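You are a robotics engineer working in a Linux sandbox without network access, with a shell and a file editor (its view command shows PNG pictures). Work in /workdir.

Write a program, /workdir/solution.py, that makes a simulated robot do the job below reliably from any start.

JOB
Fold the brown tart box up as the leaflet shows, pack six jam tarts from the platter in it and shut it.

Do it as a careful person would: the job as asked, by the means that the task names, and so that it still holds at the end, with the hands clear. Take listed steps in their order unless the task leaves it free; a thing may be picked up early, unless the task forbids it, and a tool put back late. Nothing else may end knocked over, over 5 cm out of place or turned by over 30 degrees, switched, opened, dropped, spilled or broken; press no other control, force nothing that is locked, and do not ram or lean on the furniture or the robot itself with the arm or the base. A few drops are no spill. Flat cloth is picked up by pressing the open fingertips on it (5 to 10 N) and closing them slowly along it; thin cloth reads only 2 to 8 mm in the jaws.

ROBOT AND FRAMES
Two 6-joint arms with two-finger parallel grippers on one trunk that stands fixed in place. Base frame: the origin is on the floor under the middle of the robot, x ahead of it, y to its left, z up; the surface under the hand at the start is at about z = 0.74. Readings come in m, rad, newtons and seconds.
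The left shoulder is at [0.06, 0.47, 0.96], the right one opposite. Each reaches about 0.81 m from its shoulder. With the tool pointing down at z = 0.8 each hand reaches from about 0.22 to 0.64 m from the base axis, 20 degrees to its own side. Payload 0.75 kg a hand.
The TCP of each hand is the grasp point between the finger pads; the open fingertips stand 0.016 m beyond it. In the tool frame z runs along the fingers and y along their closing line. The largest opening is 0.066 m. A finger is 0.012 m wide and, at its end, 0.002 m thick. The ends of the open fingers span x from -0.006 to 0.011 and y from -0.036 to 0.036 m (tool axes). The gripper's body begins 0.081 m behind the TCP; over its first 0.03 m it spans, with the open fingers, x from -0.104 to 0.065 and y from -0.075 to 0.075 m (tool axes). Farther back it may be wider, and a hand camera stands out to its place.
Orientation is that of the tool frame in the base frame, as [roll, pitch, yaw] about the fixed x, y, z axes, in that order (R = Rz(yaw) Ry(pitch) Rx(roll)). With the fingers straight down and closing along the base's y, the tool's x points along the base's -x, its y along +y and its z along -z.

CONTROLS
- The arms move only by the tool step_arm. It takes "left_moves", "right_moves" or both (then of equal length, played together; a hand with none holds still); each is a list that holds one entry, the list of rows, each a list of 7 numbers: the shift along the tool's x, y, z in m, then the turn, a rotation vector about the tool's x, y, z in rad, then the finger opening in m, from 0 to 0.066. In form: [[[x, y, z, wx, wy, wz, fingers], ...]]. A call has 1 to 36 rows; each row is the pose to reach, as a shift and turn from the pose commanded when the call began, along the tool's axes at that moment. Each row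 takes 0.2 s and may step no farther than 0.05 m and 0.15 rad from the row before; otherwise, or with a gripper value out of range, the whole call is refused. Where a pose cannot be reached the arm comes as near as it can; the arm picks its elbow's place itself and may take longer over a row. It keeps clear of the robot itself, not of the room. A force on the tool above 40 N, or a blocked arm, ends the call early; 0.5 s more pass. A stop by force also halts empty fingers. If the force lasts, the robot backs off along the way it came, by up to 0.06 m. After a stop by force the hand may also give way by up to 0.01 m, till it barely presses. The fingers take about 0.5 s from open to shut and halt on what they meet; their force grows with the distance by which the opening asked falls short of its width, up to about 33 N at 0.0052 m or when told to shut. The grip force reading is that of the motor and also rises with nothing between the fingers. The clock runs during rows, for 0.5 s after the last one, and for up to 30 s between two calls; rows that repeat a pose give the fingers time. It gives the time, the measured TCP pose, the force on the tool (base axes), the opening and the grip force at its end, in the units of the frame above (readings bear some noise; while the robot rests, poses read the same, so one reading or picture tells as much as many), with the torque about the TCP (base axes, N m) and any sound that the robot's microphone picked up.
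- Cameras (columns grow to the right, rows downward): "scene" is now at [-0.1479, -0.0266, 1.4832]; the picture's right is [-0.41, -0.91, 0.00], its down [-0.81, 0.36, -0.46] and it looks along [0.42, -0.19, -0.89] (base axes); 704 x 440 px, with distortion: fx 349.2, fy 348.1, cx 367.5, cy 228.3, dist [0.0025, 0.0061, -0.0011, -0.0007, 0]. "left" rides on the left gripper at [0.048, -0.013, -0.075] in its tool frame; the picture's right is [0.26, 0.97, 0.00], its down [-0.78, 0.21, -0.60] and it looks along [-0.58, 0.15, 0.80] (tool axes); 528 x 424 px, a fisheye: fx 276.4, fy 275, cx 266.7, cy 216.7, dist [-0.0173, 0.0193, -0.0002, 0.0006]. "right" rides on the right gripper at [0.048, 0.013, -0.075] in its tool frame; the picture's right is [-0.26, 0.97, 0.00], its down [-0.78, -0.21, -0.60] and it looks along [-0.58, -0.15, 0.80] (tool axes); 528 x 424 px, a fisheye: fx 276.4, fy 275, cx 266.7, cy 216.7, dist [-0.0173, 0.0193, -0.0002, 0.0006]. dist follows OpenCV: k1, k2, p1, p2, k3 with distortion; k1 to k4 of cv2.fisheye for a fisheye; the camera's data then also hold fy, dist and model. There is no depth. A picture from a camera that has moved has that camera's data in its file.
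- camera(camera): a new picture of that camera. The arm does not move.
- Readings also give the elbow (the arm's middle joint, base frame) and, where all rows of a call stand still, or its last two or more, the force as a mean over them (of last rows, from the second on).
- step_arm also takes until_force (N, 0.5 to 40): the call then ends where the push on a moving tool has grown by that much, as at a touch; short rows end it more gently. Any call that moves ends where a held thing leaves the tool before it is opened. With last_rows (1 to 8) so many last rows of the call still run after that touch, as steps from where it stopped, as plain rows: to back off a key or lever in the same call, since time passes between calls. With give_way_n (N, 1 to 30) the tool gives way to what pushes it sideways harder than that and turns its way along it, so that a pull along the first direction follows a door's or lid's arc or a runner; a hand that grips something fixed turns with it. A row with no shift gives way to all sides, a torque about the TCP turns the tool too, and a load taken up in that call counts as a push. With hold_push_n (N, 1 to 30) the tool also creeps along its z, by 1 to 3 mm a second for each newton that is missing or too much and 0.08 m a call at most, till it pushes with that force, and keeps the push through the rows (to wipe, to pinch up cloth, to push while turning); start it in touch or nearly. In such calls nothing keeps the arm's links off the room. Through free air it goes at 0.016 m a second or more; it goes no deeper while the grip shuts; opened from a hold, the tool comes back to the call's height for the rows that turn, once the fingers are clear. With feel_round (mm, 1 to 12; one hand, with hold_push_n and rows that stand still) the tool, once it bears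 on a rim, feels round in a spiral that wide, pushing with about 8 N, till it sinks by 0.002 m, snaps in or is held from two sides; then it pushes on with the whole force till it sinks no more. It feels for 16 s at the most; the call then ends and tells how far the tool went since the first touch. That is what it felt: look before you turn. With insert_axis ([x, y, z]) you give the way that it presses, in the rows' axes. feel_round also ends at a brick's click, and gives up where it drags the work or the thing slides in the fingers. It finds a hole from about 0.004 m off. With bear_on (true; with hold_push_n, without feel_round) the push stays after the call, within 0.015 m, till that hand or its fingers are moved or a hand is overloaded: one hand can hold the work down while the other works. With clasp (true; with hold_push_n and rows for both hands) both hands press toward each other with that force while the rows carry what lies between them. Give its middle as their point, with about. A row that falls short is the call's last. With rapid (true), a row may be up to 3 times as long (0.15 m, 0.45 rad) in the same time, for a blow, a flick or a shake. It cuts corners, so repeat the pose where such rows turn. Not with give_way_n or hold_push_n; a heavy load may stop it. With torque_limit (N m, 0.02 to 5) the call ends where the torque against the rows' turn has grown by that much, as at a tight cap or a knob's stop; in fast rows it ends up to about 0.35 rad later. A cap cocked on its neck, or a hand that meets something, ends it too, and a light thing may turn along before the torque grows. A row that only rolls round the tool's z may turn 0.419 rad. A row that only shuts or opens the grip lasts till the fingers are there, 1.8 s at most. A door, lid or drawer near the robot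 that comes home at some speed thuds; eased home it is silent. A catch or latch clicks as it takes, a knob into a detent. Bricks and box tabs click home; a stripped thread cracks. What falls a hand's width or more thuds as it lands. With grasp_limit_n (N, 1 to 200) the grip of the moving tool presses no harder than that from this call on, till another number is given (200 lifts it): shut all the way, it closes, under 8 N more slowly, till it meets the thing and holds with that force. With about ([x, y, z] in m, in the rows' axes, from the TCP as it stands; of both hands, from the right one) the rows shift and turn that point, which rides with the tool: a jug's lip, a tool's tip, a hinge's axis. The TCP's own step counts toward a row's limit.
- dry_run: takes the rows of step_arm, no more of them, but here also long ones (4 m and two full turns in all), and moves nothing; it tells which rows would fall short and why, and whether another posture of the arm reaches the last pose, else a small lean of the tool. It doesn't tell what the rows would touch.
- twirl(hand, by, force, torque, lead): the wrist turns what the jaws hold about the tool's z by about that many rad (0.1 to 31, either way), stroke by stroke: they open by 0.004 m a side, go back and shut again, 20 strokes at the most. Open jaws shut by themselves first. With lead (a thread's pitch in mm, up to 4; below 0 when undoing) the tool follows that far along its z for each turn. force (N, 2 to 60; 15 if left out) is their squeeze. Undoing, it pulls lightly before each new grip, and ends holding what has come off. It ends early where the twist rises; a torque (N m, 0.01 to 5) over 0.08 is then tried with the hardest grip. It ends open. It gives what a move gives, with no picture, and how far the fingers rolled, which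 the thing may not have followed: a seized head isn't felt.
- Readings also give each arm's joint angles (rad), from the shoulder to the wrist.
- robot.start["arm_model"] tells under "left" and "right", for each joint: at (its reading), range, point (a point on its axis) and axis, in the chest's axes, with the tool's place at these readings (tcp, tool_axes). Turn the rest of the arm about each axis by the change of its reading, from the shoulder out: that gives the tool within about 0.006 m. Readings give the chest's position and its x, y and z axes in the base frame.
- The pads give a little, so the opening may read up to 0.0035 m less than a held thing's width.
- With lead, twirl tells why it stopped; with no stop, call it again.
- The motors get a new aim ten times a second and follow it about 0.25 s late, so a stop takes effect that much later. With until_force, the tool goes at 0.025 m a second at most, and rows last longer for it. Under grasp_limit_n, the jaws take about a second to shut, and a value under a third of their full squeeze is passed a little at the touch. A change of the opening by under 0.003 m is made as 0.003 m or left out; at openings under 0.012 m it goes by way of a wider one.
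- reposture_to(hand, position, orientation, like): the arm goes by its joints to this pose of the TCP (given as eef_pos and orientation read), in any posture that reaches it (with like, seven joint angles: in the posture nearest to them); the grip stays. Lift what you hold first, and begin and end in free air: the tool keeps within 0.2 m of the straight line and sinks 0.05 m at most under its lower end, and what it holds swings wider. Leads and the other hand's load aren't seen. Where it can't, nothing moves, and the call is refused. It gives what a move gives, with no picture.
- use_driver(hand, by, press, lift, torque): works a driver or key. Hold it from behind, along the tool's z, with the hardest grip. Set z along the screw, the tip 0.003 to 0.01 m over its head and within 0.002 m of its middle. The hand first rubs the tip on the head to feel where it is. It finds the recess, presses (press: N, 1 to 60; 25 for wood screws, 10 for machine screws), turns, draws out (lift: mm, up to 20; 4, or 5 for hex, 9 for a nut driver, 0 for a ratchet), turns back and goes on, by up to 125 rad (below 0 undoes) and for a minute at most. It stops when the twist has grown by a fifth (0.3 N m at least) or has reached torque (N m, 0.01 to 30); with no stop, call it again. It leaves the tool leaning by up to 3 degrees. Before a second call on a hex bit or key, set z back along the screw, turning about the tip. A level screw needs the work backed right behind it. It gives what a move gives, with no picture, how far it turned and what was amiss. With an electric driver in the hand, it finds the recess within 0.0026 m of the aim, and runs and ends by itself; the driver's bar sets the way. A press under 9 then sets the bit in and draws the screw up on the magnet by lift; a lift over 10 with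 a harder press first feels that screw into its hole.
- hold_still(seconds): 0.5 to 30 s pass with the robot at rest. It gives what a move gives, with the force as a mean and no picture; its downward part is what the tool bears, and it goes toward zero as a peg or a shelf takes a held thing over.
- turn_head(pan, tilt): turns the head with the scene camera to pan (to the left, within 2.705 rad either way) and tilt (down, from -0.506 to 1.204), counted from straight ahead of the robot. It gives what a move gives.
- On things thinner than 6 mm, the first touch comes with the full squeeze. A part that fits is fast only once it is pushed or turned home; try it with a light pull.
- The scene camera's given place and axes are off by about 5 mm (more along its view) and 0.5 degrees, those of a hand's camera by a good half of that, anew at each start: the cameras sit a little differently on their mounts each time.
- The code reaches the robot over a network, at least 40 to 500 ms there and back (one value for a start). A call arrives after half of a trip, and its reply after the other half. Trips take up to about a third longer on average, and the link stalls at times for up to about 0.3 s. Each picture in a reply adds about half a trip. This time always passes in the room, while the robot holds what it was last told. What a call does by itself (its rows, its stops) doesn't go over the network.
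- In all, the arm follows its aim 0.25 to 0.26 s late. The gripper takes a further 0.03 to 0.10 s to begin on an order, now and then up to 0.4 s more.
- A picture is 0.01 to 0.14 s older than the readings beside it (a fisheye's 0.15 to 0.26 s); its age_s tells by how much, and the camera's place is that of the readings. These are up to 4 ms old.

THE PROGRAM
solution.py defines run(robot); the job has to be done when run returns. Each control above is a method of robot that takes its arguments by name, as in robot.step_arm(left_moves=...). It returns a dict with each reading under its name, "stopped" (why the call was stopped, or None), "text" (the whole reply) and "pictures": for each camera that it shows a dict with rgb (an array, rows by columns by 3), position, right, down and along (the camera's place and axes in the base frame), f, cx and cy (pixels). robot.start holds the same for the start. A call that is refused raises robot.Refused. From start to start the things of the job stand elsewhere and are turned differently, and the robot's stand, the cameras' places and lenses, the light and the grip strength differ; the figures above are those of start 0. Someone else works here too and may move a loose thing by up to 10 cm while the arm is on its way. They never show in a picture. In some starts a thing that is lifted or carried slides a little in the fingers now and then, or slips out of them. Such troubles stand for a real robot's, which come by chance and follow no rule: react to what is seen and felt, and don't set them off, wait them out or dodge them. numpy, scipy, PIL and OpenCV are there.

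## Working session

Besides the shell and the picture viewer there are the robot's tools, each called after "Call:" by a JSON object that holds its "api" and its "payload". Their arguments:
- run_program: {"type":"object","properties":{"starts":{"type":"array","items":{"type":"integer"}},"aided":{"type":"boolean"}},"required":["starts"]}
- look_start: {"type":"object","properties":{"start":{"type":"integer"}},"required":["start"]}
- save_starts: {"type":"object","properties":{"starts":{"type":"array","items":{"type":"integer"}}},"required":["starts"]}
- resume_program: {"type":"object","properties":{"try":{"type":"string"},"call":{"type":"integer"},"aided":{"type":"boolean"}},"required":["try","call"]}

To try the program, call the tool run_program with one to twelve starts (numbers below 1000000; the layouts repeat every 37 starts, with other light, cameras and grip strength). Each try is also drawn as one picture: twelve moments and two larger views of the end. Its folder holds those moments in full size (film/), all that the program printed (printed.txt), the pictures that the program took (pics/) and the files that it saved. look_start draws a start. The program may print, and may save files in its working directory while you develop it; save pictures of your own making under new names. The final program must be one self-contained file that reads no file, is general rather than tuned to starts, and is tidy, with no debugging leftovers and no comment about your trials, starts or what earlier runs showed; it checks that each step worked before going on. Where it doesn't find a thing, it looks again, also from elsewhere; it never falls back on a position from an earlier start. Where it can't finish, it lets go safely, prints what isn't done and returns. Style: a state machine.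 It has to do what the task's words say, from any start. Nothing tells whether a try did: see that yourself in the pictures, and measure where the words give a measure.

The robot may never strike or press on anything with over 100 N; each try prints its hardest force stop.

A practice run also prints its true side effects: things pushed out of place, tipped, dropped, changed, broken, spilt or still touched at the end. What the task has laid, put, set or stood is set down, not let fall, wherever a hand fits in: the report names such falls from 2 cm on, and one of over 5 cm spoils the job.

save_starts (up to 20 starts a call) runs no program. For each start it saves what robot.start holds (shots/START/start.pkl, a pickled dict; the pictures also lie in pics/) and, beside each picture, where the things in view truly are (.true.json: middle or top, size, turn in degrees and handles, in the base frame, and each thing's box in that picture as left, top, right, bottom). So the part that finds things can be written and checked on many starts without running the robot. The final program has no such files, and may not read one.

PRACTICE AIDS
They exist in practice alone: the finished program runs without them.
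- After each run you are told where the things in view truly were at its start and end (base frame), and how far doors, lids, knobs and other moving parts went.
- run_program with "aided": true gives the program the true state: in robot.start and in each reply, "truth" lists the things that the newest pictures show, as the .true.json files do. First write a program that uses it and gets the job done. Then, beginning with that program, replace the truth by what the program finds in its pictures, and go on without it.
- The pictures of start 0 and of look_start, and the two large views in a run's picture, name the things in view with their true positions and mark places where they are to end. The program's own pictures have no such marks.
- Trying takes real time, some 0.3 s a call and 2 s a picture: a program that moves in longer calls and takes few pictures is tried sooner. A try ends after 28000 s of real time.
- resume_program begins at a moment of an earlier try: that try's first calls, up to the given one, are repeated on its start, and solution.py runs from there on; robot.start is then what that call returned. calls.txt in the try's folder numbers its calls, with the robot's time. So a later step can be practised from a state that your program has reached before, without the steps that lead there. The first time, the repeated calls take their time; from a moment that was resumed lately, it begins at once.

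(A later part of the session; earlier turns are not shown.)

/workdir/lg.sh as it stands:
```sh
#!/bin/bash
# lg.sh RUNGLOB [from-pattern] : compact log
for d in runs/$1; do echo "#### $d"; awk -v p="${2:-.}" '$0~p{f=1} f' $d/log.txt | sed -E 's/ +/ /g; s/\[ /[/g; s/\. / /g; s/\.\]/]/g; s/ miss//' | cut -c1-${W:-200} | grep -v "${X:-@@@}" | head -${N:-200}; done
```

```bash
cd /workdir; cat src/k_tray.py
```

```text
# ---------------------------------------------------------------- the side walls and their ears

def ear_name(s, end):
    return f"{SIDES[s]} {'front' if end > 0 else 'back'} ear"


def pinch_seam(s, end, kind):
    """Where a flat flap is pinched up: an ear, the side wall by that ear's edge, or by its own edge."""
    ear, inset = (56.1, 5.5) if end > 0 else (51.4, 8)
    return {"ear": (Seam(s * 114, end * EAR_Y, end * EY, ear), inset),
            "lever": (Seam(s * SIDE_X, end * 106, s * EX, 41.6), 12),
            "wall": (Seam(s * SIDE_X, end * 70, s * EX, 43.5), 12)}[kind]


def pinch_reach(s, end, kind):
    seam, inset = pinch_seam(s, end, kind)
    return Reach("right", [seam.hold(-inset, z, lean, min(66, seam.length + inset + 5))
                           for z, lean in ((70, 0), (3.5, -3), (3.5, 20), (3.5, 40))])


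def pinch_up(scene, s, end, kind):
    """One fingertip pins the card inside a crease; the other pad takes the flap's edge and rolls it up."""
    (seam, inset), fold = pinch_seam(s, end, kind), ear_name(s, end) if kind == "ear" else SIDES[s] + " side"
    squeeze, most = (5 if kind == "ear" else 10), (40 if kind == "wall" else 38)

    def pinned(lean, width, grip=None, push=PIN, z=3.5):
        return seam.hold(-inset, z, lean, min(66, width), grip=grip, push=push)

    work = Work(scene, pinch_reach(s, end, kind))
    work.approach(pinned(0, seam.length + inset + 5, push=0, z=70))
    angle = scene.angles[fold]
    span = inset + seam.length * cosd(angle) + 1.5 * sind(angle)
    lean = -1.8 / (span + 5) / DEG
    work.arrive(pinned(lean, span + 5, push=0, z=7))
    scene.expect({ear_name(s, end): (scene.angles[ear_name(s, end)], 5), fold: (angle + 13, 9)})
    work.do([pinned(lean, span + 5, push=0, z=4)] + [pinned(lean, span + 5)] * 3
            + [pinned(lean, span, span - 8)] * 6, squeeze, rest=0)
    held = work.width
    kept = work.do([pinned(a, held - max(a, 0) * 0.08, held - 11) for a in steps(lean, 24, 3.5)], squeeze, rest=0)
    held, lean = work.width, 24
    if kept:
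        kept = work.do([pinned(a, held - (a - 24) * 0.15, held - 12) for a in steps(24, most, 4)], 5)
        held, lean = work.width, most
    if kept:
        inset = (seam.origin - work.fingertip(-1)) @ seam.out
        work.do([pinned(a, held, held - 9, 0.7 * PIN) for a in steps(most, most - 20, 6)], 5, rest=0)
        lean = most - 20
    work.do([pinned(lean, held + 3, push=PIN / 2), pinned(lean, held + 6, push=0, z=6),
             pinned(lean, held + 12, push=0, z=15), pinned(lean, held + 12, push=0, z=65)], 5, rest=2)
    scene.look("right", 6 * MM)


def wall_seam(s, end):
    return Seam(s * SIDE_X, end * EAR_Y, s * EX, 43.5)


def crease_reach(s, end):
    seam = wall_seam(s, end)
    return Reach("right", [seam.hold(-3, 70, 0, 52), seam.hold(-3, 5, 0, 52), seam.on_flap(115, 20),
                           seam.on_flap(137, 15)])


def crease_side(scene, s, end, most=137):
    """Clamps a raised side wall across its ear's hinge and folds it far over, so that it stays up."""
    seam, fold = wall_seam(s, end), SIDES[s] + " side"
    work = Work(scene, crease_reach(s, end))
    work.approach(seam.hold(-3, 70, 0, 52))
    angle = scene.angles[fold]
    wide, radius = seam.length * cosd(angle) + 14, max(seam.length * (1 - sind(angle)), 14)
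    work.arrive(seam.hold(-3, 5.5, 0, wide))
    scene.expect({fold: (angle + 10, 12), ear_name(s, end): (10, 8)})
    work.do([seam.hold(-3 + 1.5 * t, 5.5 + (radius - 5.5) * t * t, 0, wide + (3 - wide) * t,
                       grip=max(0, wide - (3 + wide) * t)) for t in steps(0, 1, 1 / 8)], rest=2)
    if 0.8 < work.width < 7:
        radius = work.fingertip()[2] - 8.5
        scene.expect({fold: (72, 6)})
        work.do([seam.on_flap(a, radius) for a in [*steps(90, most - 6, 5), most - 6, *steps(most - 6, most, 2)]])
        work.do([seam.on_flap(a, radius + 5) for a in steps(most, 82, 6.5)], rest=0)
    work.let_go(26, 60)
    scene.look("right", 8 * MM)


# The sweeping fingertip's way round a corner, inward of the side wall and beyond its end, and the hand's lean.
SWEEP = ((-24, 7, 4), (-17, 16, 4), (-9, 23, 4), (0, 27, 4), (9, 27, 4), (17, 23, 5), (24, 16, 5), (29, 8, 6),
         (32, 0, 7), (34, -7, 8), (35, -13, 9), (35, -18, 10), (34, -22, 11))
SWEEP_BACK = ((33, -10, 9), (31, 4, 7), (29, 18, 6), (27, 30, 5))


def corner_hold(s, end, inward, beyond, lean, z=3.5, push=PIN, out=0.0):
    """One fingertip pins the floor near a corner; the other stands as from a pair of compasses.

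    Both keep farther `out` while the second is outside a side wall that stands low."""
    span = np.array([-s * (inward - 30 + out * np.interp(inward, (-20, 15), (0, 1))), end * (beyond + 30), 0.0])
    seam = Seam(s * (SIDE_X - 30 + out), end * (EAR_Y - 30), unit(span))
    return seam.hold(0, z, lean, min(66, np.linalg.norm(span)), push=push)


def sweep_reach(s, end):
    return Reach("right", [corner_hold(s, end, *SWEEP[0], z=80)] + [corner_hold(s, end, *key) for key in SWEEP[::3]])


def sweep_ear(scene, s, end):
    """Sweeps an ear round its hinge into the box."""
    def hold(key, z=3.5, push=0):
        return corner_hold(s, end, *key, z, push, np.clip(43.5 * cosd(scene.angles[side]) - 16, 0, 12))

    work, side = Work(scene, sweep_reach(s, end)), SIDES[s] + " side"
    work.approach(hold(SWEEP[0], 80))
    work.arrive(hold(SWEEP[0], 8))
    scene.expect({ear_name(s, end): (62, 12), side: (scene.angles[side], 4)})
    work.do([hold(SWEEP[0], 4)] + [hold(key, push=PIN - 2) for key in SWEEP[:1] + SWEEP + SWEEP[-1:] * 3]
            + [hold(key, push=PIN / 2) for key in SWEEP_BACK], rest=0)
    work.do([hold(SWEEP_BACK[-1], z) for z in (6, 80)], rest=2)
    scene.look("right", 5 * MM)


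def pin_reach(lean, bearing, y=125):
    """The left fingertips on the flat front wall, leaning toward their shoulder."""
    way = np.r_[heading(bearing), 0]
    pin = Hold((0, y, 3.5), -(cosd(lean) * EZ + sind(lean) * way), cross(way, EZ), 10, push=PIN)
    return Reach("left", [pin.drawn_back(80), pin])


PIN_FRONT = Choice(pin_reach, list(itertools.product((18, 26, 34, 42), (120, 100, 140))))


def hold_box_down(scene, reach):
    """Has the left hand press on the box, and keep pressing while the right one works."""
    if scene.steady and scene.steady[1] == scene.rig.stops and scene.steady[0].arm.force[2] > 8:
        return
    scene.let_box_go()
    if clearance("left", [scene.rig.arms["left"].true_joints], OPEN, [TABLE], scene.other_arm("left"))[0] < 0.05 \
            or not reach.posture(scene.frame, scene.obstacles, scene.other_arm("left"), gap=0.03):
        scene.park("right")
    work, hold = Work(scene, reach), reach.holds[-1]
    work.approach(reach.holds[0])
    work.arrive(hold.moved(7 * EZ).but(push=0))
    work.do([hold.moved(2 * EZ).but(push=0), hold.but(push=hold.push / 2), hold, hold])
    scene.steady = (work, scene.rig.stops)
    if abs(work.fingertip()[2] - hold.middle[2]) > 6:
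        raise Trouble("the left hand doesn't bear on the box")


def vee_hold(s, ear, extra=0):
    """The fingers astride a back corner, one on the side wall and one on the ear."""
    side, name = SIDES[s] + " side", ear_name(s, -1)
    poses = panel_poses((np.zeros(3), np.eye(3)), {side: 88, name: ear})
    a, b, apex = (poses[panel][1] / MM + poses[panel][0] @ (s * (SIDE_X + 26), y - EAR_Y, -1.5)
                  for panel, y in ((side, 34), (name, -34), (side, 0)))
    up = poses[side][0] @ (s * EX)
    across = cross(up, unit(b - a))
    return Hold((a + b) / 2 + 10 * across * np.sign(across @ (apex - a)), -up, b - a,
                min(66, np.linalg.norm(b - a) + extra))


def vee_entry(s, side, ear):
    return vee_hold(s, ear, 6).moved((s * (43.5 * cosd(side) + 7), -8, 0))


def squeeze_reach(s):
    first = vee_entry(s, 71, 63)
    return Reach("right", [first.drawn_back(55), first] + [vee_hold(s, ear) for ear in (66, 120, 165)])


def squeeze_ear(scene, s, most):
    """Squeezes a back ear against its side wall, so that it stays square and the back wall can pass it."""
    side, name = SIDES[s] + " side", ear_name(s, -1)
    work = Work(scene, squeeze_reach(s))
    work.approach(vee_entry(s, scene.angles[side], scene.angles[name]).drawn_back(55))
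    ear = scene.angles[name]
    first = vee_entry(s, scene.angles[side], ear)
    work.arrive(first)
    scene.expect({name: (87, 8), side: (scene.angles[side], 4)})
    work.do([first.moved(-s * 10 * EX)] + [vee_hold(s, a, -2) for a in steps(ear, 115, 5)]
            + [vee_hold(s, a, np.interp(a, (140, most), (-2, 0))) for a in steps(115, most, 5)], rest=2)
    work.do([vee_hold(s, a) for a in steps(most, 85, 8)] + [first, first.drawn_back(55)], rest=2)
    scene.look("right", 3 * MM)


def side_reaches(s, end):
    return [pinch_reach(s, end, kind) for kind in ("ear", "lever", "wall")] + [crease_reach(s, end)]


EAR_REACHES = [PIN_FRONT] + [squeeze_reach(s) for s in SIDES] + [sweep_reach(s, end) for s in SIDES for end in (1, -1)]

# ---------------------------------------------------------------- breaking the long creases

def tipped_forward(s, lean, angle, side=76):
    """The fingers on a side wall of the tipped box.  It turns between them, so that they stay nearly upright."""
    hold = side_hold(s, side, -40, np.interp(angle, (0, 50), (lean, -30)), 27).swung((0, FRONT_Y, 1.5), -EX, angle)
    return hold.moved(10 * hold.axes[:, 2])


def front_crease_reach(s, lean):
    first = tipped_forward(s, lean, 0).opened(28)
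    return Reach("right", [first.drawn_back(50), first] + [tipped_forward(s, lean, a) for a in (26, 52)])


FRONT_CREASE = Choice(front_crease_reach, ((-1, 5), (-1, -8), (1, -10), (1, -25)))
PIN_CREASE = Choice(pin_reach, [(lean, bearing, 118) for bearing in (112, 97) for lean in (28, 35, 42)])


def break_front_crease(scene, most=52):
    """Tips the box up by a side wall while the front wall is held down, so that this then stands off the table."""
    hold_box_down(scene, PIN_CREASE.pick(scene)[1])
    (s, lean), reach = FRONT_CREASE.pick(scene)
    work, side = Work(scene, reach), SIDES[s] + " side"
    first = tipped_forward(s, lean, 0, min(76, scene.angles[side] + 8))
    work.approach(first.opened(28).drawn_back(50))
    work.arrive(first.opened(28))
    work.take_card(first)
    scene.expect({"front": (20, 9), "top": (2, 3), side: (scene.angles[side], 3),
                  **{ear_name(k, 1): (scene.angles[ear_name(k, 1)], 4) for k in SIDES}})
    work.carry([tipped_forward(s, lean, a) for a in [*steps(0, most, 4), most, *steps(most, 24, 5)]], 14)
    scene.let_box_go()
    work.carry([tipped_forward(s, lean, a) for a in steps(24, 0, 4)] + [first], 14)
    work.let_go(28, 50)
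    scene.park("left")
    scene.look("right", 6 * MM)


def curl_holds(front, most=118, out=20):
    """From astride the raised front flap: clamping its inner wall and folding that over on the table."""
    seam, slant = Seam(-30, FRONT_Y, EY), front + out
    crease, down, up = seam.point(0, 1.5) + 49.8 * seam.toward(front), seam.point(49.8, 1.5), seam.point(46, 14)
    wide, radius = 37.3 * cosd(slant) + 5 * sind(slant) + 9, 39.3 - 37.3 * sind(slant)
    along, closing = -seam.toward(90 - out), seam.toward(-out)
    start = crease + 4 * seam.toward(front) + 3.5 * seam.toward(front + 90)
    end = crease - radius * along - 1.5 * closing
    clamp = [Hold(start + (end - start) * t * t, along, closing, wide + (3 - wide) * t, -1,
                  grip=max(0, wide - (3 + wide) * t)) for t in np.linspace(0, 1, 8)]
    fold = ([seam.on_flap(90 - out + (10 + out) * t, radius, crease + (down - crease) * t, push=12 * t)
             for t in steps(0, 1, 1 / 6)]
            + [seam.on_flap(a, radius, down, push=12) for a in [100, 100, *steps(100, most, 5), most, most]])
    back = [seam.on_flap(most + (105 - most) * t, radius, down + (up - down) * t * t) for t in steps(0, 1, 1 / 6)]
    return clamp, fold, back


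def curl_reach():
    clamp, fold, _ = curl_holds(24)
    return Reach("right", [clamp[0].drawn_back(50), clamp[0], fold[3], fold[-1]])


def curl_inner_wall(scene):
    work = Work(scene, curl_reach())
    work.approach(curl_holds(scene.angles["front"])[0][0].drawn_back(50))
    clamp, fold, back = curl_holds(scene.angles["front"])
    work.arrive(clamp[0])
    scene.expect({"front": (15, 5), "top": (1, 2), "inner": (50, 14)})
    work.do(clamp[1:], rest=2)
    if 0.8 < work.width < 7:
        work.do(fold + back, rest=0)
    work.let_go(22, 65)
    scene.look("right", 8 * MM)


def tipped_back(ear, angle, side=80):
    hold = on_panel("near front ear", {"near side": side, "near front ear": ear}, (-SIDE_X - 18, EAR_Y + 30, 0),
                    (cosd(12), -sind(12), 0), push=np.interp(angle, (68, 82), (0, 16)))
    return hold.swung((0, BACK_Y, 1.5), EX, angle).moved(np.interp(angle, (0, 15, 65, 80), (0, 2, 2, 0)) * EZ)


def back_crease_reach():
    first = tipped_back(63, 0, 71).opened(24)
    return Reach("right", [first.drawn_back(70), first, tipped_back(63, 46), tipped_back(63, 92)])


def break_back_crease(scene, most=92):
    """Tips the tray up over its back crease by a front ear, so that the lid stands off the table."""
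    def first():
        return tipped_back(scene.angles["near front ear"], 0, scene.angles["near side"])

    work = Work(scene, back_crease_reach())
    work.approach(first().opened(24).drawn_back(70))
    ear = scene.angles["near front ear"]
    work.do([first().opened(24)], rest=0)
    work.take_card(first())
    scene.expect({"back": (24, 9), "lid": (-1, 4), "near front ear": (ear, 4),
                  "near side": (scene.angles["near side"], 4)})
    work.carry([tipped_back(ear, a) for a in [*steps(0, most, 5), most, most, *steps(most, 0, 6)]])
    work.let_go()
    scene.look("right", 8 * MM)
```

```bash
cd /workdir; W=220 N=250 ./lg.sh "151_start17" "== raise_sides" | tail -32; sed -n 118,128p runs/151_start17/calls.txt | cut -c1-260; cat src/h_holds.py
```

```text
 267 337.6 do r let_go 1372 [0.1 -2 -0.4] w 26.0/26 sq 0 F [-0 -1 -2]
 269 337.6 fit sr [98 97] at [442.5 -116.3 -2 ] err [2.5 3.7 0 ] ns66/66 nbe6/6
 269 337.6 == raise_sides
 269 337.6 > move_box [410 -210 -104.7]
 273 345.6 fit sr [99 92] at [443.6 -116.6 -2.1] err [3.6 3.4 -0.1] ns66/66 nbe6/6
 273 345.6 fit sr [99 91] at [443.7 -116.7 -2.1] err [3.7 3.3 -0.1] ffe-3 ns66/66 nbe6/6
 274 348.3 do r slide_box 1691 [-1 -1.2 -1.3] w 36.1/36 sq 0 F [-2 -3 1]
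 279 354.0 do r take_card 1365 [2.3 1.7 1.8] w 1.8/0 sq 33 F [0 -3 4]
 280 356.4 do r slide_box 1694 [1.2 3.7 1.8] w 1.8/0 sq 33 F [2 4 -0]
 281 358.8 do r let_go 1372 [-1.2 -2.3 -2.2] w 35.9/36 sq 0 F [0 -1 -2]
 283 358.8 fit sr [99 93] at [412.8 -206 -5.2] err [3.8 3 -0.2] ns66/66 nbe6/6
 283 358.8 > pinch_up 1 -1 ear
 286 363.2 fit sr [100 96] at [413.1 -205.1 -5 ] err [4.1 3.9 -0 ] ns66/66 nbe6/6
 287 365.6 do r pinch_up 1845 [0.1 0.2 -3 ] w 64.7/64 sq 0 F [-1 -1 2]
 291 371.1 do r pinch_up 1847 [0.1 -1.1 -0.2] w 60.6/51 sq 5 F [-2 -2 18]
 292 373.3 do r pinch_up 1850 [0.7 -1.3 -0.2] w 57.2/50 sq 5 F [-3 -2 18]
 293 374.9 do r pinch_up 1853 [0.5 -3.3 0.3] w 53.8/45 sq 5 F [-4 -4 22]
 294 376.3 do r pinch_up 1857 [0.4 -1.8 0.6] w 54.3/45 sq 7 F [-2 -1 17]
 295 378.2 do r pinch_up 1859 [-0.8 -1.2 0.9] w 66.0/66 sq 0 F [-0 0 -2]
 297 378.2 fit sr [100 87] at [413.5 -203.7 -4.7] err [4.5 3.3 0.3] fbe19/20 ns66/66 nbe6/6
 297 378.2 == raise_sides
 297 378.2 > crease_side -1 -1
 300 383.0 fit sr [100 98] at [413.4 -204.9 -4.7] err [4.4 2.1 0.3] fbe17/20 ns66/66 nbe6/6
 301 385.1 do r crease_side 1881 [-0 -2.4 -2.1] w 31.5/32 sq 0 F [-5 -4 10]
 305 390.6 do r crease_side 1883 [-1.1 -1.2 -0.2] w 2.3/0 sq 18 F [-2 0 -2]
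 306 394.6 do r crease_side 1888 [-0.1 -0.8 0.8] w 2.3/0 sq 33 F [-3 -2 5]
 307 396.9 do r crease_side 1889 [-0.2 -0.8 -1.5] w 2.1/0 sq 33 F [3 2 -3]
 308 399.3 do r let_go 1372 [0.8 -0.5 -3.8] w 26.0/26 sq 0 F [0 -1 -2]
 310 399.3 fit sr [96 88] at [414.3 -205.7 -5.5] err [3.3 2.3 -0.5] fbe19/19 ns74/74 nbe8/6
 310 399.3 fit sr [96 88] at [414.2 -205.7 -5.5] err [3.2 2.3 -0.5] fbe19/19 ns74/74 nbe8/6
 310 399.3 == raise_sides
 310 399.3 stopped by harness
118 157.9 s camera
119 158.1 s camera
120 160.0 s step_arm
121 161.0 s step_arm
122 161.9 s step_arm
123 162.9 s step_arm
124 163.9 s step_arm
125 166.5 s step_arm
126 168.9 s step_arm
127 168.9 s camera
128 169.1 s camera
# ---------------------------------------------------------------- holds
# A hold is a place of the hand in the box's frame: in mm and degrees, with z counted from the table.

PIN = 32            # the push that pins the card to the table; friction in the joints takes about 12 N of it
FIRM = 200          # the hardest grip
REACH = 0.597       # from the shoulder to the wrist
BASE = table_frame((0, 0, 0))


def sind(angle):
    return np.sin(angle * DEG)


def cosd(angle):
    return np.cos(angle * DEG)


def heading(angle):
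    return np.array([cosd(angle), sind(angle)])


def steps(start, end, size):
    """Even steps from one value to another, without the first."""
    return np.linspace(start, end, max(1, int(np.ceil(abs(end - start) / size - 1e-9))) + 1)[1:]


def blend(start, end, count):
    """Even steps from one row of values to another, both included."""
    return np.linspace(np.array(start, float), np.array(end, float), count + 1)


class Hold:
    def __init__(self, point, along, closing, width, finger=0, grip=None, push=0):
        """`point` is the end of the pad ahead (1) or behind (-1) along `closing`, or the middle (0).

        `grip` is the opening asked for, if not `width`; `push` is a force, or just its downward part."""
        self.axes = tool_axes(np.asarray(along, float), np.asarray(closing, float))
        self.middle = np.asarray(point, float) - finger * width / 2 * self.axes[:, 1]
        self.width = width
        self.grip = width if grip is None else grip
        self.push = push

    def pose(self, frame, turned):
        axes = frame[1] @ self.axes * [turned, turned, 1]
        return frame[0] + frame[1] @ self.middle * MM - axes @ TIP_CENTRE, axes

    def but(self, **changes):
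        hold = copy.copy(self)
        vars(hold).update(changes)
        return hold

    def moved(self, shift):
        return self.but(middle=self.middle + shift)

    def drawn_back(self, distance):
        return self.moved(-distance * self.axes[:, 2]).but(push=0)

    def opened(self, width):
        return self.but(width=width, grip=width, push=0)

    def swung(self, pivot, axis, angle):
        turn = rot(axis * angle * DEG)
        return self.but(axes=turn @ self.axes, middle=pivot + turn @ (self.middle - pivot))


class Seam:
    """The upright plane across a crease that lies on the table: u runs outward from the crease."""

    def __init__(self, x, y, out, length=0.0):
        self.origin, self.out, self.length = np.array([x, y, 0.0]), np.asarray(out, float), length

    def point(self, u, z):
        return self.origin + u * self.out + z * EZ

    def toward(self, angle):
        return cosd(angle) * self.out + sind(angle) * EZ

    def hold(self, u, z, lean, width, **options):
        """The inner fingertip at (u, z), with the hand leaning inward."""
        return Hold(self.point(u, z), self.toward(lean - 90), self.toward(lean), width, -1, **options)

    def on_flap(self, angle, radius, crease=None, **options):
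        """The fingers shut on the faces of the flap, with their ends at a radius from the crease."""
        crease = self.point(0, 1.5) if crease is None else crease
        return Hold(crease + radius * self.toward(angle), -self.toward(angle), self.toward(angle - 90), 3,
                    grip=0, **options)


def on_panel(name, angles, point, along, **options):
    """The fingers shut on the faces of a panel; the point and their direction are given as it lies flat."""
    r, t = panel_poses((np.zeros(3), np.eye(3)), angles)[name]
    return Hold(r @ point + t / MM, r @ along, r @ EZ, 3, grip=0, **options)


def side_hold(s, angle, y, lean, radius, **options):
    """The fingers shut on a side wall from above, the wrist leaning toward the front."""
    return on_panel(SIDES[s] + " side", {SIDES[s] + " side": angle}, (s * (SIDE_X + radius), y, 0),
                    (-s * cosd(lean), -sind(lean), 0), **options)


def leaning(out, side):
    """Axes for fingers that close along y, with the wrist leaning out over the front and toward the near side."""
    turn = rot(-out * DEG * EX)
    return -(cosd(side) * turn @ EZ - sind(side) * EX), turn @ EY


class Reach:
    """The holds that outline a piece of work for one hand, and the ways round that the hand may take."""

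    def __init__(self, hand, holds, ways=(1, -1)):
        self.hand, self.holds, self.ways = hand, holds, ways

    def posture(self, frame, blocks, other=None, near=None, spare=0.0, gap=0.004):
        """The way round and the posture in which the hand gets through best: (score, turned, joints) or None."""
        hand, best = self.hand, None
        for turned in self.ways:
            corners = [hold.pose(frame, turned) for hold in self.holds]
            if max(np.linalg.norm(p - WRIST_TO_TCP * r[:, 2] - shoulder(hand)) for p, r in corners) > REACH - spare:
                continue
            poses, widths = corners[:1], [self.holds[0].width * MM]
            for a, b, hold in zip(corners, corners[1:], self.holds[1:]):
                poses += line(a, b, 0.06, 0.18)
                widths += [hold.width * MM] * (len(poses) - len(widths))
            path = follow(hand, inverse(hand, *poses[0]), poses)
            if path is None or np.array(path)[:, 4].min() < 0.18 + 4 * spare:
                continue
            slack, room = min(map(joint_margin, path)), clearance(hand, path, widths, blocks, other).min()
            if slack > 0.04 + 4 * spare and room > gap + spare:
                score = min(slack, 0.3) + 10 * min(room, 0.035) - 0.1 * abs(np.array(path)[:, 3]).max()
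                score -= 0 if near is None else 0.04 * abs(path[0] - near).max()
                if best is None or score > best[0]:
                    best = (score, turned, path[0])
        return best


class Choice:
    """Ways to do one piece of work, the best first; each is a row of arguments for `reach_for`."""

    def __init__(self, reach_for, ways):
        self.ways, self.reaches = ways, [reach_for(*way) for way in ways]

    def posture(self, *arguments, **options):
        return next(filter(None, (reach.posture(*arguments, **options) for reach in self.reaches)), None)

    def pick(self, scene):
        """The way to take where the box stands now, and its reach."""
        options = list(zip(self.ways, self.reaches))
        return next((option for spare in (0.004, 0) for option in options
                     if option[1].posture(scene.frame, scene.obstacles, spare=spare)), options[0])


class Work:
    """One hand at one piece of work."""

    def __init__(self, scene, reach, frame=None, blocks=None):
        self.scene, self.rig, self.hand = scene, scene.rig, reach.hand
        self.arm = self.rig.arms[self.hand]
        self.frame = scene.frame if frame is None else frame
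        blocks = scene.obstacles if blocks is None else blocks
        other = scene.other_arm(self.hand)
        best = (reach.posture(self.frame, blocks, other, self.arm.aimed_joints)
                or reach.posture(self.frame, blocks, other, self.arm.aimed_joints, gap=-0.004))
        if best is None:
            raise Trouble(f"the {self.hand} hand can't work there")
        _, self.turned, self.posture = best
        self.last = reach.holds[0]

    @property
    def width(self):
        return self.arm.width / MM

    def fingertip(self, finger=0):
        """Where the end of a pad truly is."""
        position, axes = self.arm.pose
        tip = position + axes @ (TIP_CENTRE + finger * self.turned * self.arm.width / 2 * EY)
        return (tip - self.frame[0]) @ self.frame[1] / MM

    def approach(self, hold, look=True):
        """Travels to a hold in free air, and looks at the box from there."""
        goal = inverse(self.hand, *hold.pose(self.frame, self.turned), self.posture)
        self.scene.travel(self.hand, goal, hold.grip * MM)
        self.last = hold
        if look:
            self.look()

    def look(self, spread=2 * MM):
        self.scene.look(self.hand, spread)
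        frame = self.scene.frame
        if np.linalg.norm(frame[0] - self.frame[0]) + 0.2 * np.linalg.norm(frame[1][0] - self.frame[1][0]) > 0.04:
            raise Trouble("the box isn't where it was")
        self.frame = frame

    def reaches(self, hold):
        return follow(self.hand, self.arm.aimed_joints, [hold.pose(self.frame, self.turned)]) is not None

    def path(self, holds, step):
        poses, extras, last = [], [], self.arm.aimed_pose
        for hold in holds:
            poses += line(last, hold.pose(self.frame, self.turned), step, 0.12)
            push = hold.push if np.isscalar(hold.push) else self.frame[1] @ hold.push
            extras += [(hold.grip * MM, push)] * (len(poses) - len(extras))
            last = poses[-1]
        joints = follow(self.hand, self.arm.aimed_joints, poses)
        if joints is None:
            raise Trouble(f"the {self.hand} hand can't reach its work")
        return [(q, *extra) for q, extra in zip(joints, extras)]

    def do(self, holds, squeeze=FIRM, rest=1, step=0.025):
        """Goes through the holds.  Returns False if it stopped because a held thing left the fingers."""
        stopped = self.rig.play({self.hand: self.path(holds, step)}, rest, grasp_limit_n=squeeze)
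        self.last = holds[-1]
        if stopped and "left the tool" not in stopped:
            raise Trouble(f"the {self.hand} hand was stopped ({stopped})")
        return not stopped

    def carry(self, holds, squeeze=FIRM, rest=1, step=0.025):
        """Goes through holds in which the fingers have to keep what they hold."""
        if not self.do(holds, squeeze, rest, step):
            raise Trouble(f"the {self.hand} hand lost its hold")

    def arrive(self, hold):
        """Goes to a hold that touches nothing, exactly."""
        self.do([hold])
        self.rig.settle(self.hand)

    def take_card(self, hold):
        """Shuts the fingers on a panel that stands between them."""
        self.do([hold.but(push=0)] * 4)
        if not 0.8 < self.width < 6:
            raise Trouble(f"the {self.hand} hand missed the card")

    def let_go(self, width=24, distance=70):
        hold = self.last.opened(width)
        ease = [self.last.but(push=self.last.push / 2), self.last.but(push=0)] if np.any(self.last.push) else []
        self.do(ease + [hold] * 3 + [hold.drawn_back(distance)], rest=2)

    def lift_off(self, distance=80):
        """Takes the push off fingertips that press on something, and draws them back."""
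        self.do([self.last.but(push=self.last.push / 2), self.last.moved(4 * EZ).but(push=0),
                 self.last.moved(4 * EZ).drawn_back(distance)], rest=2)
```

```bash
cd /workdir; cat src/f_motion.py; cat dev/har.py
```

```text
# ---------------------------------------------------------------- moving the arms

OPEN = 0.066
NARROWEST = 0.005                           # a smaller opening is asked as none, as the jaws leave out small steps
TIP = 0.016                                 # the fingertips beyond the TCP
SAG = np.array([0, 0.145, 0.13, 0.65, 0.5, 0]) * DEG            # per N m of weight
GIVE = np.array([0.6, 0.145, 0.13, 0.65, 0.5, 2.5]) * DEG       # per N m of load
PLAY = np.array([0.3, 0.22, 0.28, 0.13, 0.12, 0.28]) * DEG      # half the dead band of friction
PLAY_BY_LOAD = np.array([0, 0.065, 0.05, 0, 0, 0]) * DEG
MOST_ROWS = 36


class Trouble(Exception):
    """A step didn't work."""


class Slip(Trouble):
    """Fingertips slid off what they pressed on."""


def follow(hand, q, poses):
    """The joints for poses in a row, from a posture on; None where one is out of reach."""
    result = []
    for position, axes in poses:
        q = inverse(hand, position, axes, q)
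        if joint_margin(q) < 0:
            return None
        result.append(q)
    return result


def line(start, end, step=0.03, turn=0.1):
    """Poses along a straight line between two poses, without the first."""
    (p0, r0), (p1, r1) = start, end
    spin = rotvec(r0.T @ r1)
    count = max(1, int(np.ceil(max(np.linalg.norm(p1 - p0) / step, np.linalg.norm(spin) / turn) - 1e-6)))
    return [(p0 + (p1 - p0) * k / count, r0 @ rot(spin * k / count)) for k in range(1, count + 1)]


def swing(hand, start, end):
    """Joints along a straight line between two postures, without the first."""
    poses = [forward(hand, start + (end - start) * t) for t in np.linspace(0, 1, 13)]
    pace = max(max(np.linalg.norm(b[0] - a[0]) / 0.042, np.linalg.norm(rotvec(a[1].T @ b[1])) / 0.13)
               for a, b in zip(poses, poses[1:]))
    count = max(1, int(np.ceil(max(12 * pace, abs(end - start).max() / 0.2))))
    return [start + (end - start) * k / count for k in range(1, count + 1)]


class Arm:
    """What is known of one arm: readings, the pose it aims at, and the command that gets it there."""

    def __init__(self, hand, estimate, reply):
        self.hand, self.estimate = hand, estimate
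        self.read(reply)
        self.grip = OPEN
        self.slack = np.zeros(6)        # where the joints stand in their dead bands
        self.bias = np.zeros(6)         # what the model of sag and friction misses here
        self.aim = self.joints.copy()
        self.command = self.joints - SAG * gravity_torque(hand, self.joints)

    def read(self, reply):
        hand = self.hand
        self.tool_reading = (np.array(reply[hand + "_eef_pos"]),
                             Rotation.from_euler("xyz", reply[hand + "_orientation"]).as_matrix())
        rough = np.delete(reply[hand + "_joint angles"], 2)
        fine = inverse(hand, *self.tool_reading, rough)
        self.joints = fine if abs(fine - rough).max() < 0.005 else rough
        self.force = np.array(reply.get(hand + "_mean force", reply[hand + "_ft_force"]))
        self.torque = np.array(reply[hand + "_torque"])
        self.width = reply[hand + "_grip_width"]
        self.squeeze = reply[hand + "_gripper_force"]

    @property
    def true_joints(self):
        return self.estimate.true_joints(self.hand, self.joints)

    @property
    def pose(self):
        """Where the TCP truly is."""
        return forward(self.hand, self.true_joints)

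    @property
    def aimed_joints(self):
        return self.estimate.true_joints(self.hand, self.aim)

    @property
    def aimed_pose(self):
        return forward(self.hand, self.aimed_joints)

    def restart(self):
        """After a stop the robot takes the place it has got to as its command."""
        self.aim, self.slack = self.joints.copy(), np.zeros(6)
        self.command = self.joints - SAG * gravity_torque(self.hand, self.joints) + self.bias

    def commands(self, path):
        """Commands, with sag and friction made up for, for a list of (true joints, opening, push)."""
        result, last = [], self.command
        for q, grip, push in path:
            aim = self.estimate.reading_for(self.hand, q)
            load = gravity_torque(self.hand, aim)
            band = PLAY + PLAY_BY_LOAD * abs(load)
            if np.isscalar(push) and push:
                self.slack *= 0.7
            else:
                self.slack = np.clip(self.slack + 8 * (aim - self.aim), -band, band)
            self.bias *= np.exp(-abs(aim - self.aim).max() / 0.8)
            self.aim, self.grip = aim, self.grip if grip is None else float(min(grip, OPEN)) * (grip > NARROWEST)
            tcp, tool, points, joint_axes = chain(self.hand, q)
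            effort = cross(joint_axes, tcp + TIP * tool[:, 2] - points) @ (-push * EZ if np.isscalar(push) else push)
            command = aim - SAG * load + GIVE * effort + self.slack + self.bias
            (p0, r0), (p1, r1) = forward(self.hand, last), forward(self.hand, command)
            count = int(max(np.linalg.norm(p1 - p0) / 0.046, np.linalg.norm(rotvec(r0.T @ r1)) / 0.14)) + 1
            result += [(last + (command - last) * k / count, self.grip) for k in range(1, count + 1)]
            last = command
        return result

    def correct(self):
        """Learns from how far the joints are off their aims; only for an arm that touches nothing."""
        error = self.aim - self.joints
        band = PLAY + PLAY_BY_LOAD * abs(gravity_torque(self.hand, self.aim))
        off = abs(error) > np.array([0.05, 0.05, 0.07, 0.15, 0.12, 0.25]) * DEG
        onward = self.slack * np.sign(error) > 0.8 * band
        self.bias = np.clip(self.bias + off * error * np.where(onward, 1.0, 0.5), -1.5 * DEG, 1.5 * DEG)
        self.slack = np.where(off, np.sign(error) * band, self.slack)

    def rows(self, commands):
        position, axes = forward(self.hand, self.command)
        result = []
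        for q, grip in commands:
            p, r = forward(self.hand, q)
            result.append([*map(float, axes.T @ (p - position)), *map(float, rotvec(axes.T @ r)), grip])
        self.command = commands[-1][0]
        return [result]


class Rig:
    """The robot: both arms, the cameras and the estimate that they feed."""

    def __init__(self, robot):
        self.robot = robot
        self.estimate = Estimate()
        self.arms = {hand: Arm(hand, self.estimate, robot.start) for hand in HANDS}
        self.heard = ""
        self.stops = 0
        table, card = bench_palette(Picture("scene", robot.start["pictures"]["scene"]))
        tables = {camera: bench_palette(Picture(camera, data))[0] for camera, data in robot.start["pictures"].items()}
        self.palettes = {camera: (own, own + card - table) for camera, own in tables.items()}

    def take(self, reply):
        for arm in self.arms.values():
            arm.read(reply)
        self.heard += reply["text"]
        return reply

    def play(self, paths, rest=0, **options):
        """Plays paths of one or both hands together.  Returns why the robot stopped, if it did."""
        paths = {hand: self.arms[hand].commands(path + path[-1:] * rest) for hand, path in paths.items()}
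        length = max(len(path) for path in paths.values())
        paths = {hand: path + path[-1:] * (length - len(path)) for hand, path in paths.items()}
        first = 0
        while first < length:
            count = self.rows_that_fit(paths, first, length)
            moves = {hand + "_moves": self.arms[hand].rows(path[first:first + count])
                     for hand, path in paths.items()}
            reply = self.take(self.robot.step_arm(**moves, **options))
            if reply["stopped"] or "out of reach" in reply["text"]:
                self.stops += 1
                for hand in HANDS if reply["stopped"] else paths:
                    self.arms[hand].restart()
                return reply["stopped"] or "out of reach"
            first += count
        return None

    @staticmethod
    def rows_that_fit(paths, first, length):
        count = min(MOST_ROWS, length - first)
        for hand, path in paths.items():
            start = forward(hand, path[first][0])[1]
            for k in range(count):
                if np.linalg.norm(rotvec(start.T @ forward(hand, path[first + k][0])[1])) > 2.5:
                    count = k
                    break
        return count

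    def settle(self, hand, within=0.8 * MM, tries=4):
        """Brings a free hand to its aim."""
        arm = self.arms[hand]
        for _ in range(tries):
            if np.linalg.norm(arm.pose[0] - arm.aimed_pose[0]) < within:
                return
            arm.correct()
            if self.play({hand: [(arm.aimed_joints, None, 0)]}, rest=1):
                return

    def reposture(self, hand, q):
        """Goes to a posture by the joints, which also makes the command known exactly."""
        arm = self.arms[hand]
        arm.bias[:] = 0
        command = arm.commands([(q, None, 0)])[-1][0]
        position, axes = forward(hand, command)
        self.take(self.robot.reposture_to(
            hand=hand, position=position.tolist(), like=np.insert(command, 2, 0).tolist(),
            orientation=Rotation.from_matrix(axes).as_euler("xyz").tolist()))
        arm.command = command

    def picture(self, camera):
        data = self.robot.camera(camera=camera)["pictures"][camera]
        if camera == "scene":
            picture = Picture(camera, data)
        else:
            arm = self.arms[camera]
            picture = Picture(camera, data, arm.joints, arm.tool_reading)
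        picture.sort_colours(self.palettes[camera])
        self.estimate.place_camera(picture)
        return picture

    def turn_head(self, toward):
        """Turns the scene camera to a spot on the table."""
        pan = float(np.arctan2(toward[1], toward[0] + 0.15))
        tilt = float(np.arctan2(0.74, np.hypot(toward[1], toward[0] + 0.15)))
        self.take(self.robot.turn_head(pan=pan, tilt=min(tilt, 1.2)))

"""Practice harness: logs, records pictures, saves and restores checkpoints."""
import os,sys,pickle,glob,time,traceback,zlib
import sol
from sol import *
np.set_printoptions(precision=1,suppress=True,linewidth=220)
TN={'left side':'far side','right side':'near side','left front ear':'far front ear','right front ear':'near front ear','left back ear':'far back ear','right back ear':'near back ear','front wall':'front','wall top':'top','inner wall':'inner','back wall':'back','lid':'lid','lid flap':'flap','left lid wing':'far wing','right lid wing':'near wing'}
def short(f): return ''.join(w[0] for w in f.split()) if ' ' in f else f[:3]
LOG=None
def log(*a):
    print('%4d %6.1f'%(SPY.n,SPY.clock),*a,file=LOG,flush=True)
class Spy:
    def __init__(s,robot,n=0):
        s._r=robot;s.n=n;s.start=robot.start;s.Refused=robot.Refused;s.truth={};s.fresh={};s.tarts=[];s.datas={};s.note(robot.start)
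    def note(s,r):
        s.last=r;s.clock=r.get('clock',getattr(s,'clock',0))
        if r.get('pictures') and r.get('truth'):
            for t in r['truth']:
                k=t['name'].replace('brown tart box ','');s.truth[k]=t;s.fresh[k]=t
            s.tarts=[t['centre'] for t in r['truth'] if t['name']=='jam tart']
    def __getattr__(s,k):
        f=getattr(s._r,k)
        def g(**a):
            try: r=f(**a)
            except s.Refused as e: s.n+=1;log('   REFUSED',k,e);raise
            s.n+=1;s.note(r)
            if k=='camera': s.datas[a['camera']]=r['pictures'][a['camera']]
            ex=[l[:160] for l in r['text'].split('\n') if any(w in l for w in('sound','click','thud','stopped','reach','heard'))]
            if ex: log('   !',k,ex)
            return r
        return g
def truth_now():
    T={TN[k]:t['now'] for k,t in SPY.fresh.items() if k in TN};b=SPY.fresh.get('brown tart box')
    return T,None if b is None else np.array([*b['centre'][:2],wrap(b['yaw']-180,360)*DEG,b['tilt']])
def T(tag='',cams=('scene','right','left'),need=('top','inner','front')):
    SPY.fresh={}
    for c in cams:
        SPY.camera(camera=c);A,b=truth_now()
        if all(k in A for k in need): break
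    log('  TRUE',tag,' '.join(short(f)+'%.0f'%v for f,v in A.items()),'' if b is None else b/[MM,MM,DEG,1]);return A
def patch():
    opic=Rig.picture
    def picture(self,camera):
        p=opic(self,camera);d=dict(SPY.datas[camera]);d.pop('rgb')
        p.rec=dict(camera=camera,data=d,n=SPY.n,joints=p.joints,tool=None if camera=='scene' else self.arms[camera].tool_reading,palette=self.palettes[camera],width=None if camera=='scene' else self.arms[camera].width,tarts=SPY.tarts)
        pickle.dump(p.rec,open('rec/p%04d.pkl'%SPY.n,'wb'));return p
    Rig.picture=picture
    ofit=Fit.__init__
    def fit(self,e,pictures):
        before=e.angles;p0=e.place;ofit(self,e,pictures);T,b=truth_now();A=e.angles
        pickle.dump(dict(prior=self.prior,x=e.x,cov=e.cov,pics=[p.rec['n'] for p in pictures],T=T,box=b),open('rec/f%04d_%d.pkl'%(SPY.n,len(glob.glob('rec/f%04d*'%SPY.n))),'wb'))
        s=' '.join(short(f)+'%.0f'%A[f]+('/%.0f'%T[f] if f in T else '')+('*' if f in T and abs(T[f]-A[f])>5 else '') for f in FOLDS if abs(A[f])>2.5 or abs(T.get(f,0))>2.5)
        log('  fit',''.join(p.camera[0] for p in pictures),(self.agreement()*100).round(),'at',e.place/[MM,MM,DEG],'err',None if b is None else (e.place-b[:3])/[MM,MM,DEG],'TILT %.0f'%b[3] if b is not None and b[3] else '',s)
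    Fit.__init__=fit
    olook=Scene.look
    def look(self,*a,**k): SPY.fresh={};return olook(self,*a,**k)
    Scene.look=look
    odo=Work.do
    def do(self,holds,*a,**k):
        try: return odo(self,holds,*a,**k)
        finally:
            f=[f for f in traceback.extract_stack()[:-1] if f.name not in('do','carry','arrive')][-1]
            log('    do',self.hand[0],f.name,f.lineno,'miss',self.fingertip()-self.last.middle,'w %.1f/%.0f'%(self.width,self.last.grip),'sq %.0f'%self.arm.squeeze,'F',(self.frame[1].T@self.arm.force).round())
    Work.do=do
    def logged(name):
        f=getattr(sol,name)
        def g(*a,**k):
            log(' >',name,*[x for x in a if isinstance(x,(int,float,str))],*[x*1000 for x in a if isinstance(x,np.ndarray)]);r=f(*a,**k)
            if isinstance(r,(bool,int,np.ndarray)): log(' <',name,r*1000 if isinstance(r,np.ndarray) else r,*([np.array(min(SPY.tarts,key=lambda t:np.linalg.norm(t-r)))*1000] if name=='spot_tart' and SPY.tarts else []))
            return r
        setattr(sol,name,g)
    for name in 'push_aside move_box calibrate pinch_up crease_side sweep_ear hold_box_down squeeze_ear break_front_crease curl_inner_wall break_back_crease roll_front_wall latch_front_wall fold_by_grip hem_wing swing_lid_over tuck_flap press_lid_home move_tart spot_tart'.split():
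        if hasattr(sol,name): logged(name)
    sol.print=lambda *a:(log('PRINT',*a),print(*a))
def key(r): return '%.1f_%08x'%(r['clock'],zlib.crc32(repr([list(r[h+'_joint angles']) for h in HANDS]).encode()))
def stages():
    S={k:v for k,v in vars(sol).items() if isinstance(v,Stage)}
    for k,d in vars(sol).items():
        if isinstance(d,dict) and k!='__builtins__': S.update({'%s%s'%(k,j):v for j,v in d.items() if isinstance(v,Stage)})
    return S
def save(job):
    sc=job.scene;stage=sc.stage;sc.stage=next((k for k,v in stages().items() if v is stage),None);sc.rig.robot=None
    try: pickle.dump((SPY.n,job),open('ck/%04d_%.1f_%s.pkl'%(SPY.n,SPY.clock,job.state.__name__),'wb'))
    finally: sc.stage=stage;sc.rig.robot=SPY
def rebuild(d,now):
    n=max(int(l.split()[0]) for l in open(d+'/log.txt') if l.split()[2:3]==['=='] and float(l.split()[1])<now+0.2)
    _,job=pickle.load(open(sorted(glob.glob(d+'/ck/*.pkl'))[0],'rb'));sc=job.scene;sc.rig.robot=SPY;SPY.n=n
    f=pickle.load(open([f for f in sorted(glob.glob(d+'/rec/f*.pkl')) if int(os.path.basename(f)[1:5])<=n][-1],'rb'))
    e=sc.estimate;e.x,e.cov=f['x'],f['cov'];e.last_seen=e.angles;sc.rig.take(SPY.start)
    for h in HANDS: sc.rig.arms[h].restart();sc.rig.arms[h].grip=sc.rig.arms[h].width
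    for h in HANDS: sc.rig.reposture(h,PARK[h])
    sc.see_things(sc.rig.picture('scene'));sc.look();job.state=close_front;log('rebuilt',d,n);return job
def main(robot,until=None,hook=None,source='*'):
    global SPY,LOG
    os.makedirs('ck',exist_ok=True);os.makedirs('rec',exist_ok=True);LOG=open('log.txt','w');SPY=Spy(robot);patch()
    if robot.start['clock']>0:
        start=os.getcwd().split('_start')[-1]
        now=robot.start['clock'];files=[f for f in sorted(glob.glob('/workdir/runs/%s_start%s/ck/*.pkl'%(source,start))) if -0.2<now-float(os.path.basename(f).split('_')[1])<4]
        if files:
            files.sort(key=lambda f:(f.split('/')[3],float(os.path.basename(f).split('_')[1]),os.path.getmtime(f)))
            SPY.n,job=pickle.load(open(files[-1],'rb'));sc=job.scene;sc.rig.robot=SPY;sc.stage=stages().get(sc.stage);log('resumed',files[-1],now)
        else: job=rebuild('/workdir/runs/136_start'+start,now)
        job.runs={s:0 for s in STATES_OF_JOB}
    else: job=Job(SPY)
    if hook: hook(job)
    while job.state:
        save(job);log('==',job.state.__name__)
        if until and until(job): log('stopped by harness');return
        try: job.step()
        except Exception: log(traceback.format_exc());raise
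    log('END')
```

```bash
cd /workdir; for s in 2 6 8 33 5 15 16 17 18 20 21 22; do grep -h -B1 "crease_side 1883" runs/151_start$s/log.txt | grep crease_side | sed -E 's/ +/ /g' | awk -v s=$s '{print s": "$0}' | cut -c1-130 | head -4; done; grep -n "0.8 < \|\.width <\|\.width >" src/*.py
```

```text
2:  98 135.5 do r crease_side 1881 miss [-1.7 -1.2 -2.2] w 48.2/48 sq 0 F [0. 0. 3.]
2:  100 139.1 do r crease_side 1883 miss [0.6 0. 0.1] w 3.6/0 sq 12 F [-1. -0. -2.]
2:  191 271.6 do r crease_side 1881 miss [-4.1 -0.7 -2. ] w 49.3/49 sq 0 F [-0. 0. 6.]
2:  196 278.3 do r crease_side 1883 miss [-1.5 -2.4 -0.9] w 3.1/0 sq 16 F [ 4. 2. -2.]
6:  84 130.2 do r crease_side 1881 miss [-1.5 -0.5 -0.8] w 50.2/51 sq 0 F [1. 1. 1.]
6:  89 137.5 do r crease_side 1883 miss [3.6 1.3 2.1] w 3.8/0 sq 21 F [-0. 0. -1.]
6:  153 241.4 do r crease_side 1881 miss [-1.3 -0.4 -2.2] w 51.9/51 sq 0 F [-1. -0. 2.]
6:  158 248.7 do r crease_side 1883 miss [ 5. -1.4 5. ] w 5.5/0 sq 15 F [5. 1. 2.]
8:  96 126.8 do r crease_side 1881 miss [ 0.9 -0.4 0.6] w 52.4/52 sq 0 F [0. 0. 2.]
8:  101 133.2 do r crease_side 1883 miss [-0.2 1.3 1. ] w 7.6/0 sq 11 F [-1. -0. -2.]
8:  108 140.0 do r crease_side 1881 miss [ 0. 0.6 -1.3] w 49.6/50 sq 0 F [1. 2. 2.]
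8:  113 146.4 do r crease_side 1883 miss [2.1 1.9 3.9] w 5.0/0 sq 14 F [-1. 0. -1.]
33:  85 161.8 do r crease_side 1881 miss [0.9 0.7 1.8] w 49.0/49 sq 0 F [1. 0. 2.]
33:  88 167.1 do r crease_side 1883 miss [0. 0.3 3.4] w 2.4/0 sq 33 F [ 1. -1. 8.]
33:  290 550.0 do r crease_side 1881 miss [-1.7 -0. -1.2] w 51.6/52 sq 0 F [1. 0. 2.]
33:  295 557.8 do r crease_side 1883 miss [3.4 2.6 3.5] w 4.6/0 sq 20 F [-1. -1. -0.]
5:  76 120.7 do r crease_side 1881 miss [ 1.2 -3. 0.3] w 51.2/52 sq 0 F [1. 0. 2.]
5:  80 126.8 do r crease_side 1883 miss [3.9 0.1 4.8] w 4.2/0 sq 19 F [-2. 0. -0.]
5:  177 284.5 do r crease_side 1881 miss [-0.1 -1.2 -1.9] w 49.0/49 sq 0 F [ 1. -1. 5.]
5:  180 290.2 do r crease_side 1883 miss [-0.2 3. 5.7] w 2.6/0 sq 31 F [2. 1. 3.]
15:  91 141.4 do r crease_side 1881 miss [ 0.8 -2. 1.7] w 48.9/50 sq 0 F [0. 1. 0.]
15:  96 148.5 do r crease_side 1883 miss [2.6 0.1 6.4] w 3.4/0 sq 32 F [3. 0. 4.]
15:  173 268.1 do r crease_side 1881 miss [-0.9 -2.3 -0. ] w 46.4/47 sq 0 F [-1. 2. 1.]
15:  175 271.8 do r crease_side 1883 miss [-1.2 1.2 -1.2] w 2.9/0 sq 15 F [-1. -0. -2.]
16:  102 191.5 do r crease_side 1881 miss [-1.6 -0.7 -2.8] w 49.2/49 sq 0 F [-1. -1. 6.]
16:  107 198.6 do r crease_side 1883 miss [ 0.1 -0.1 4.6] w 2.4/0 sq 33 F [2. 0. 4.]
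16:  182 319.5 do r crease_side 1881 miss [-0.7 0.7 -1.5] w 46.3/47 sq 0 F [-1. 1. 1.]
16:  187 326.5 do r crease_side 1883 miss [1.3 1.5 2.4] w 2.2/0 sq 33 F [-0. 0. -2.]
17:  120 160.0 do r crease_side 1881 miss [-2.7 -4.4 -2.4] w 47.3/48 sq 0 F [-4. -3. 12.]
17:  125 166.5 do r crease_side 1883 miss [0.6 0.6 0.3] w 7.8/0 sq 3 F [-1. -0. -2.]
17:  143 186.3 do r crease_side 1881 miss [-0.3 -2.7 -0.8] w 47.6/47 sq 0 F [-0. -1. 2.]
17:  148 192.9 do r crease_side 1883 miss [-0.3 0. -0.8] w 7.3/0 sq 4 F [-1. 0. -2.]
18:  84 138.4 do r crease_side 1881 miss [ 0.7 -2.4 -0.5] w 52.4/52 sq 0 F [-0. 0. 1.]
18:  89 145.1 do r crease_side 1883 miss [-1.1 0.9 3.6] w 2.4/0 sq 34 F [3. 3. 1.]
18:  165 256.3 do r crease_side 1881 miss [-0.4 -0.2 -1.1] w 51.5/51 sq 0 F [0. 1. 1.]
18:  168 260.9 do r crease_side 1883 miss [-0.5 2.1 1.1] w 5.7/0 sq 7 F [-2. -0. -1.]
20:  67 109.5 do r crease_side 1881 miss [-0.5 -0.7 -0.2] w 52.1/51 sq 0 F [0. 1. 1.]
20:  70 114.1 do r crease_side 1883 miss [4.1 0.5 4. ] w 6.2/0 sq 14 F [3. 3. 1.]
20:  140 216.8 do r crease_side 1881 miss [ 0.3 -0.4 -1. ] w 47.7/48 sq 0 F [-0. -0. 2.]
20:  142 220.4 do r crease_side 1883 miss [-0.6 1.2 0.8] w 5.9/0 sq 4 F [-1. 0. -2.]
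21:  75 160.5 do r crease_side 1881 miss [-0.1 -0.3 -2.1] w 53.2/52 sq 0 F [1. 1. 4.]
21:  78 165.5 do r crease_side 1883 miss [ 3.2 -0.2 3.1] w 5.5/0 sq 18 F [3. 1. 4.]
21:  138 277.6 do r crease_side 1881 miss [-1.4 -1. 0.3] w 51.7/51 sq 0 F [1. 0. 1.]
21:  142 283.6 do r crease_side 1883 miss [1.5 1.9 2.5] w 6.5/0 sq 12 F [-1. -0. -0.]
22:  106 147.9 do r crease_side 1881 miss [-0.2 -0. -2.2] w 43.7/44 sq 0 F [-3. -1. 1.]
22:  109 152.8 do r crease_side 1883 miss [0.1 0.1 0.1] w 6.1/0 sq 3 F [-1. 1. -2.]
22:  191 280.6 do r crease_side 1881 miss [-1.3 -1.6 -2.1] w 52.0/50 sq 0 F [-2. -1. 8.]
22:  196 287.6 do r crease_side 1883 miss [ 1.8 -0.7 5.2] w 4.5/0 sq 22 F [3. 1. 3.]
src/h_holds.py:229:        if not 0.8 < self.width < 6:
src/k_tray.py:74:    if 0.8 < work.width < 7:
src/k_tray.py:251:    if 0.8 < work.width < 7:
src/l_front.py:123:        if left.width > 10.5:
src/l_front.py:125:    if not 7 < left.width < 17:
src/n_tarts.py:158:    if not 36 < work.width < 52:
src/n_tarts.py:164:    if work.width < 30:
```

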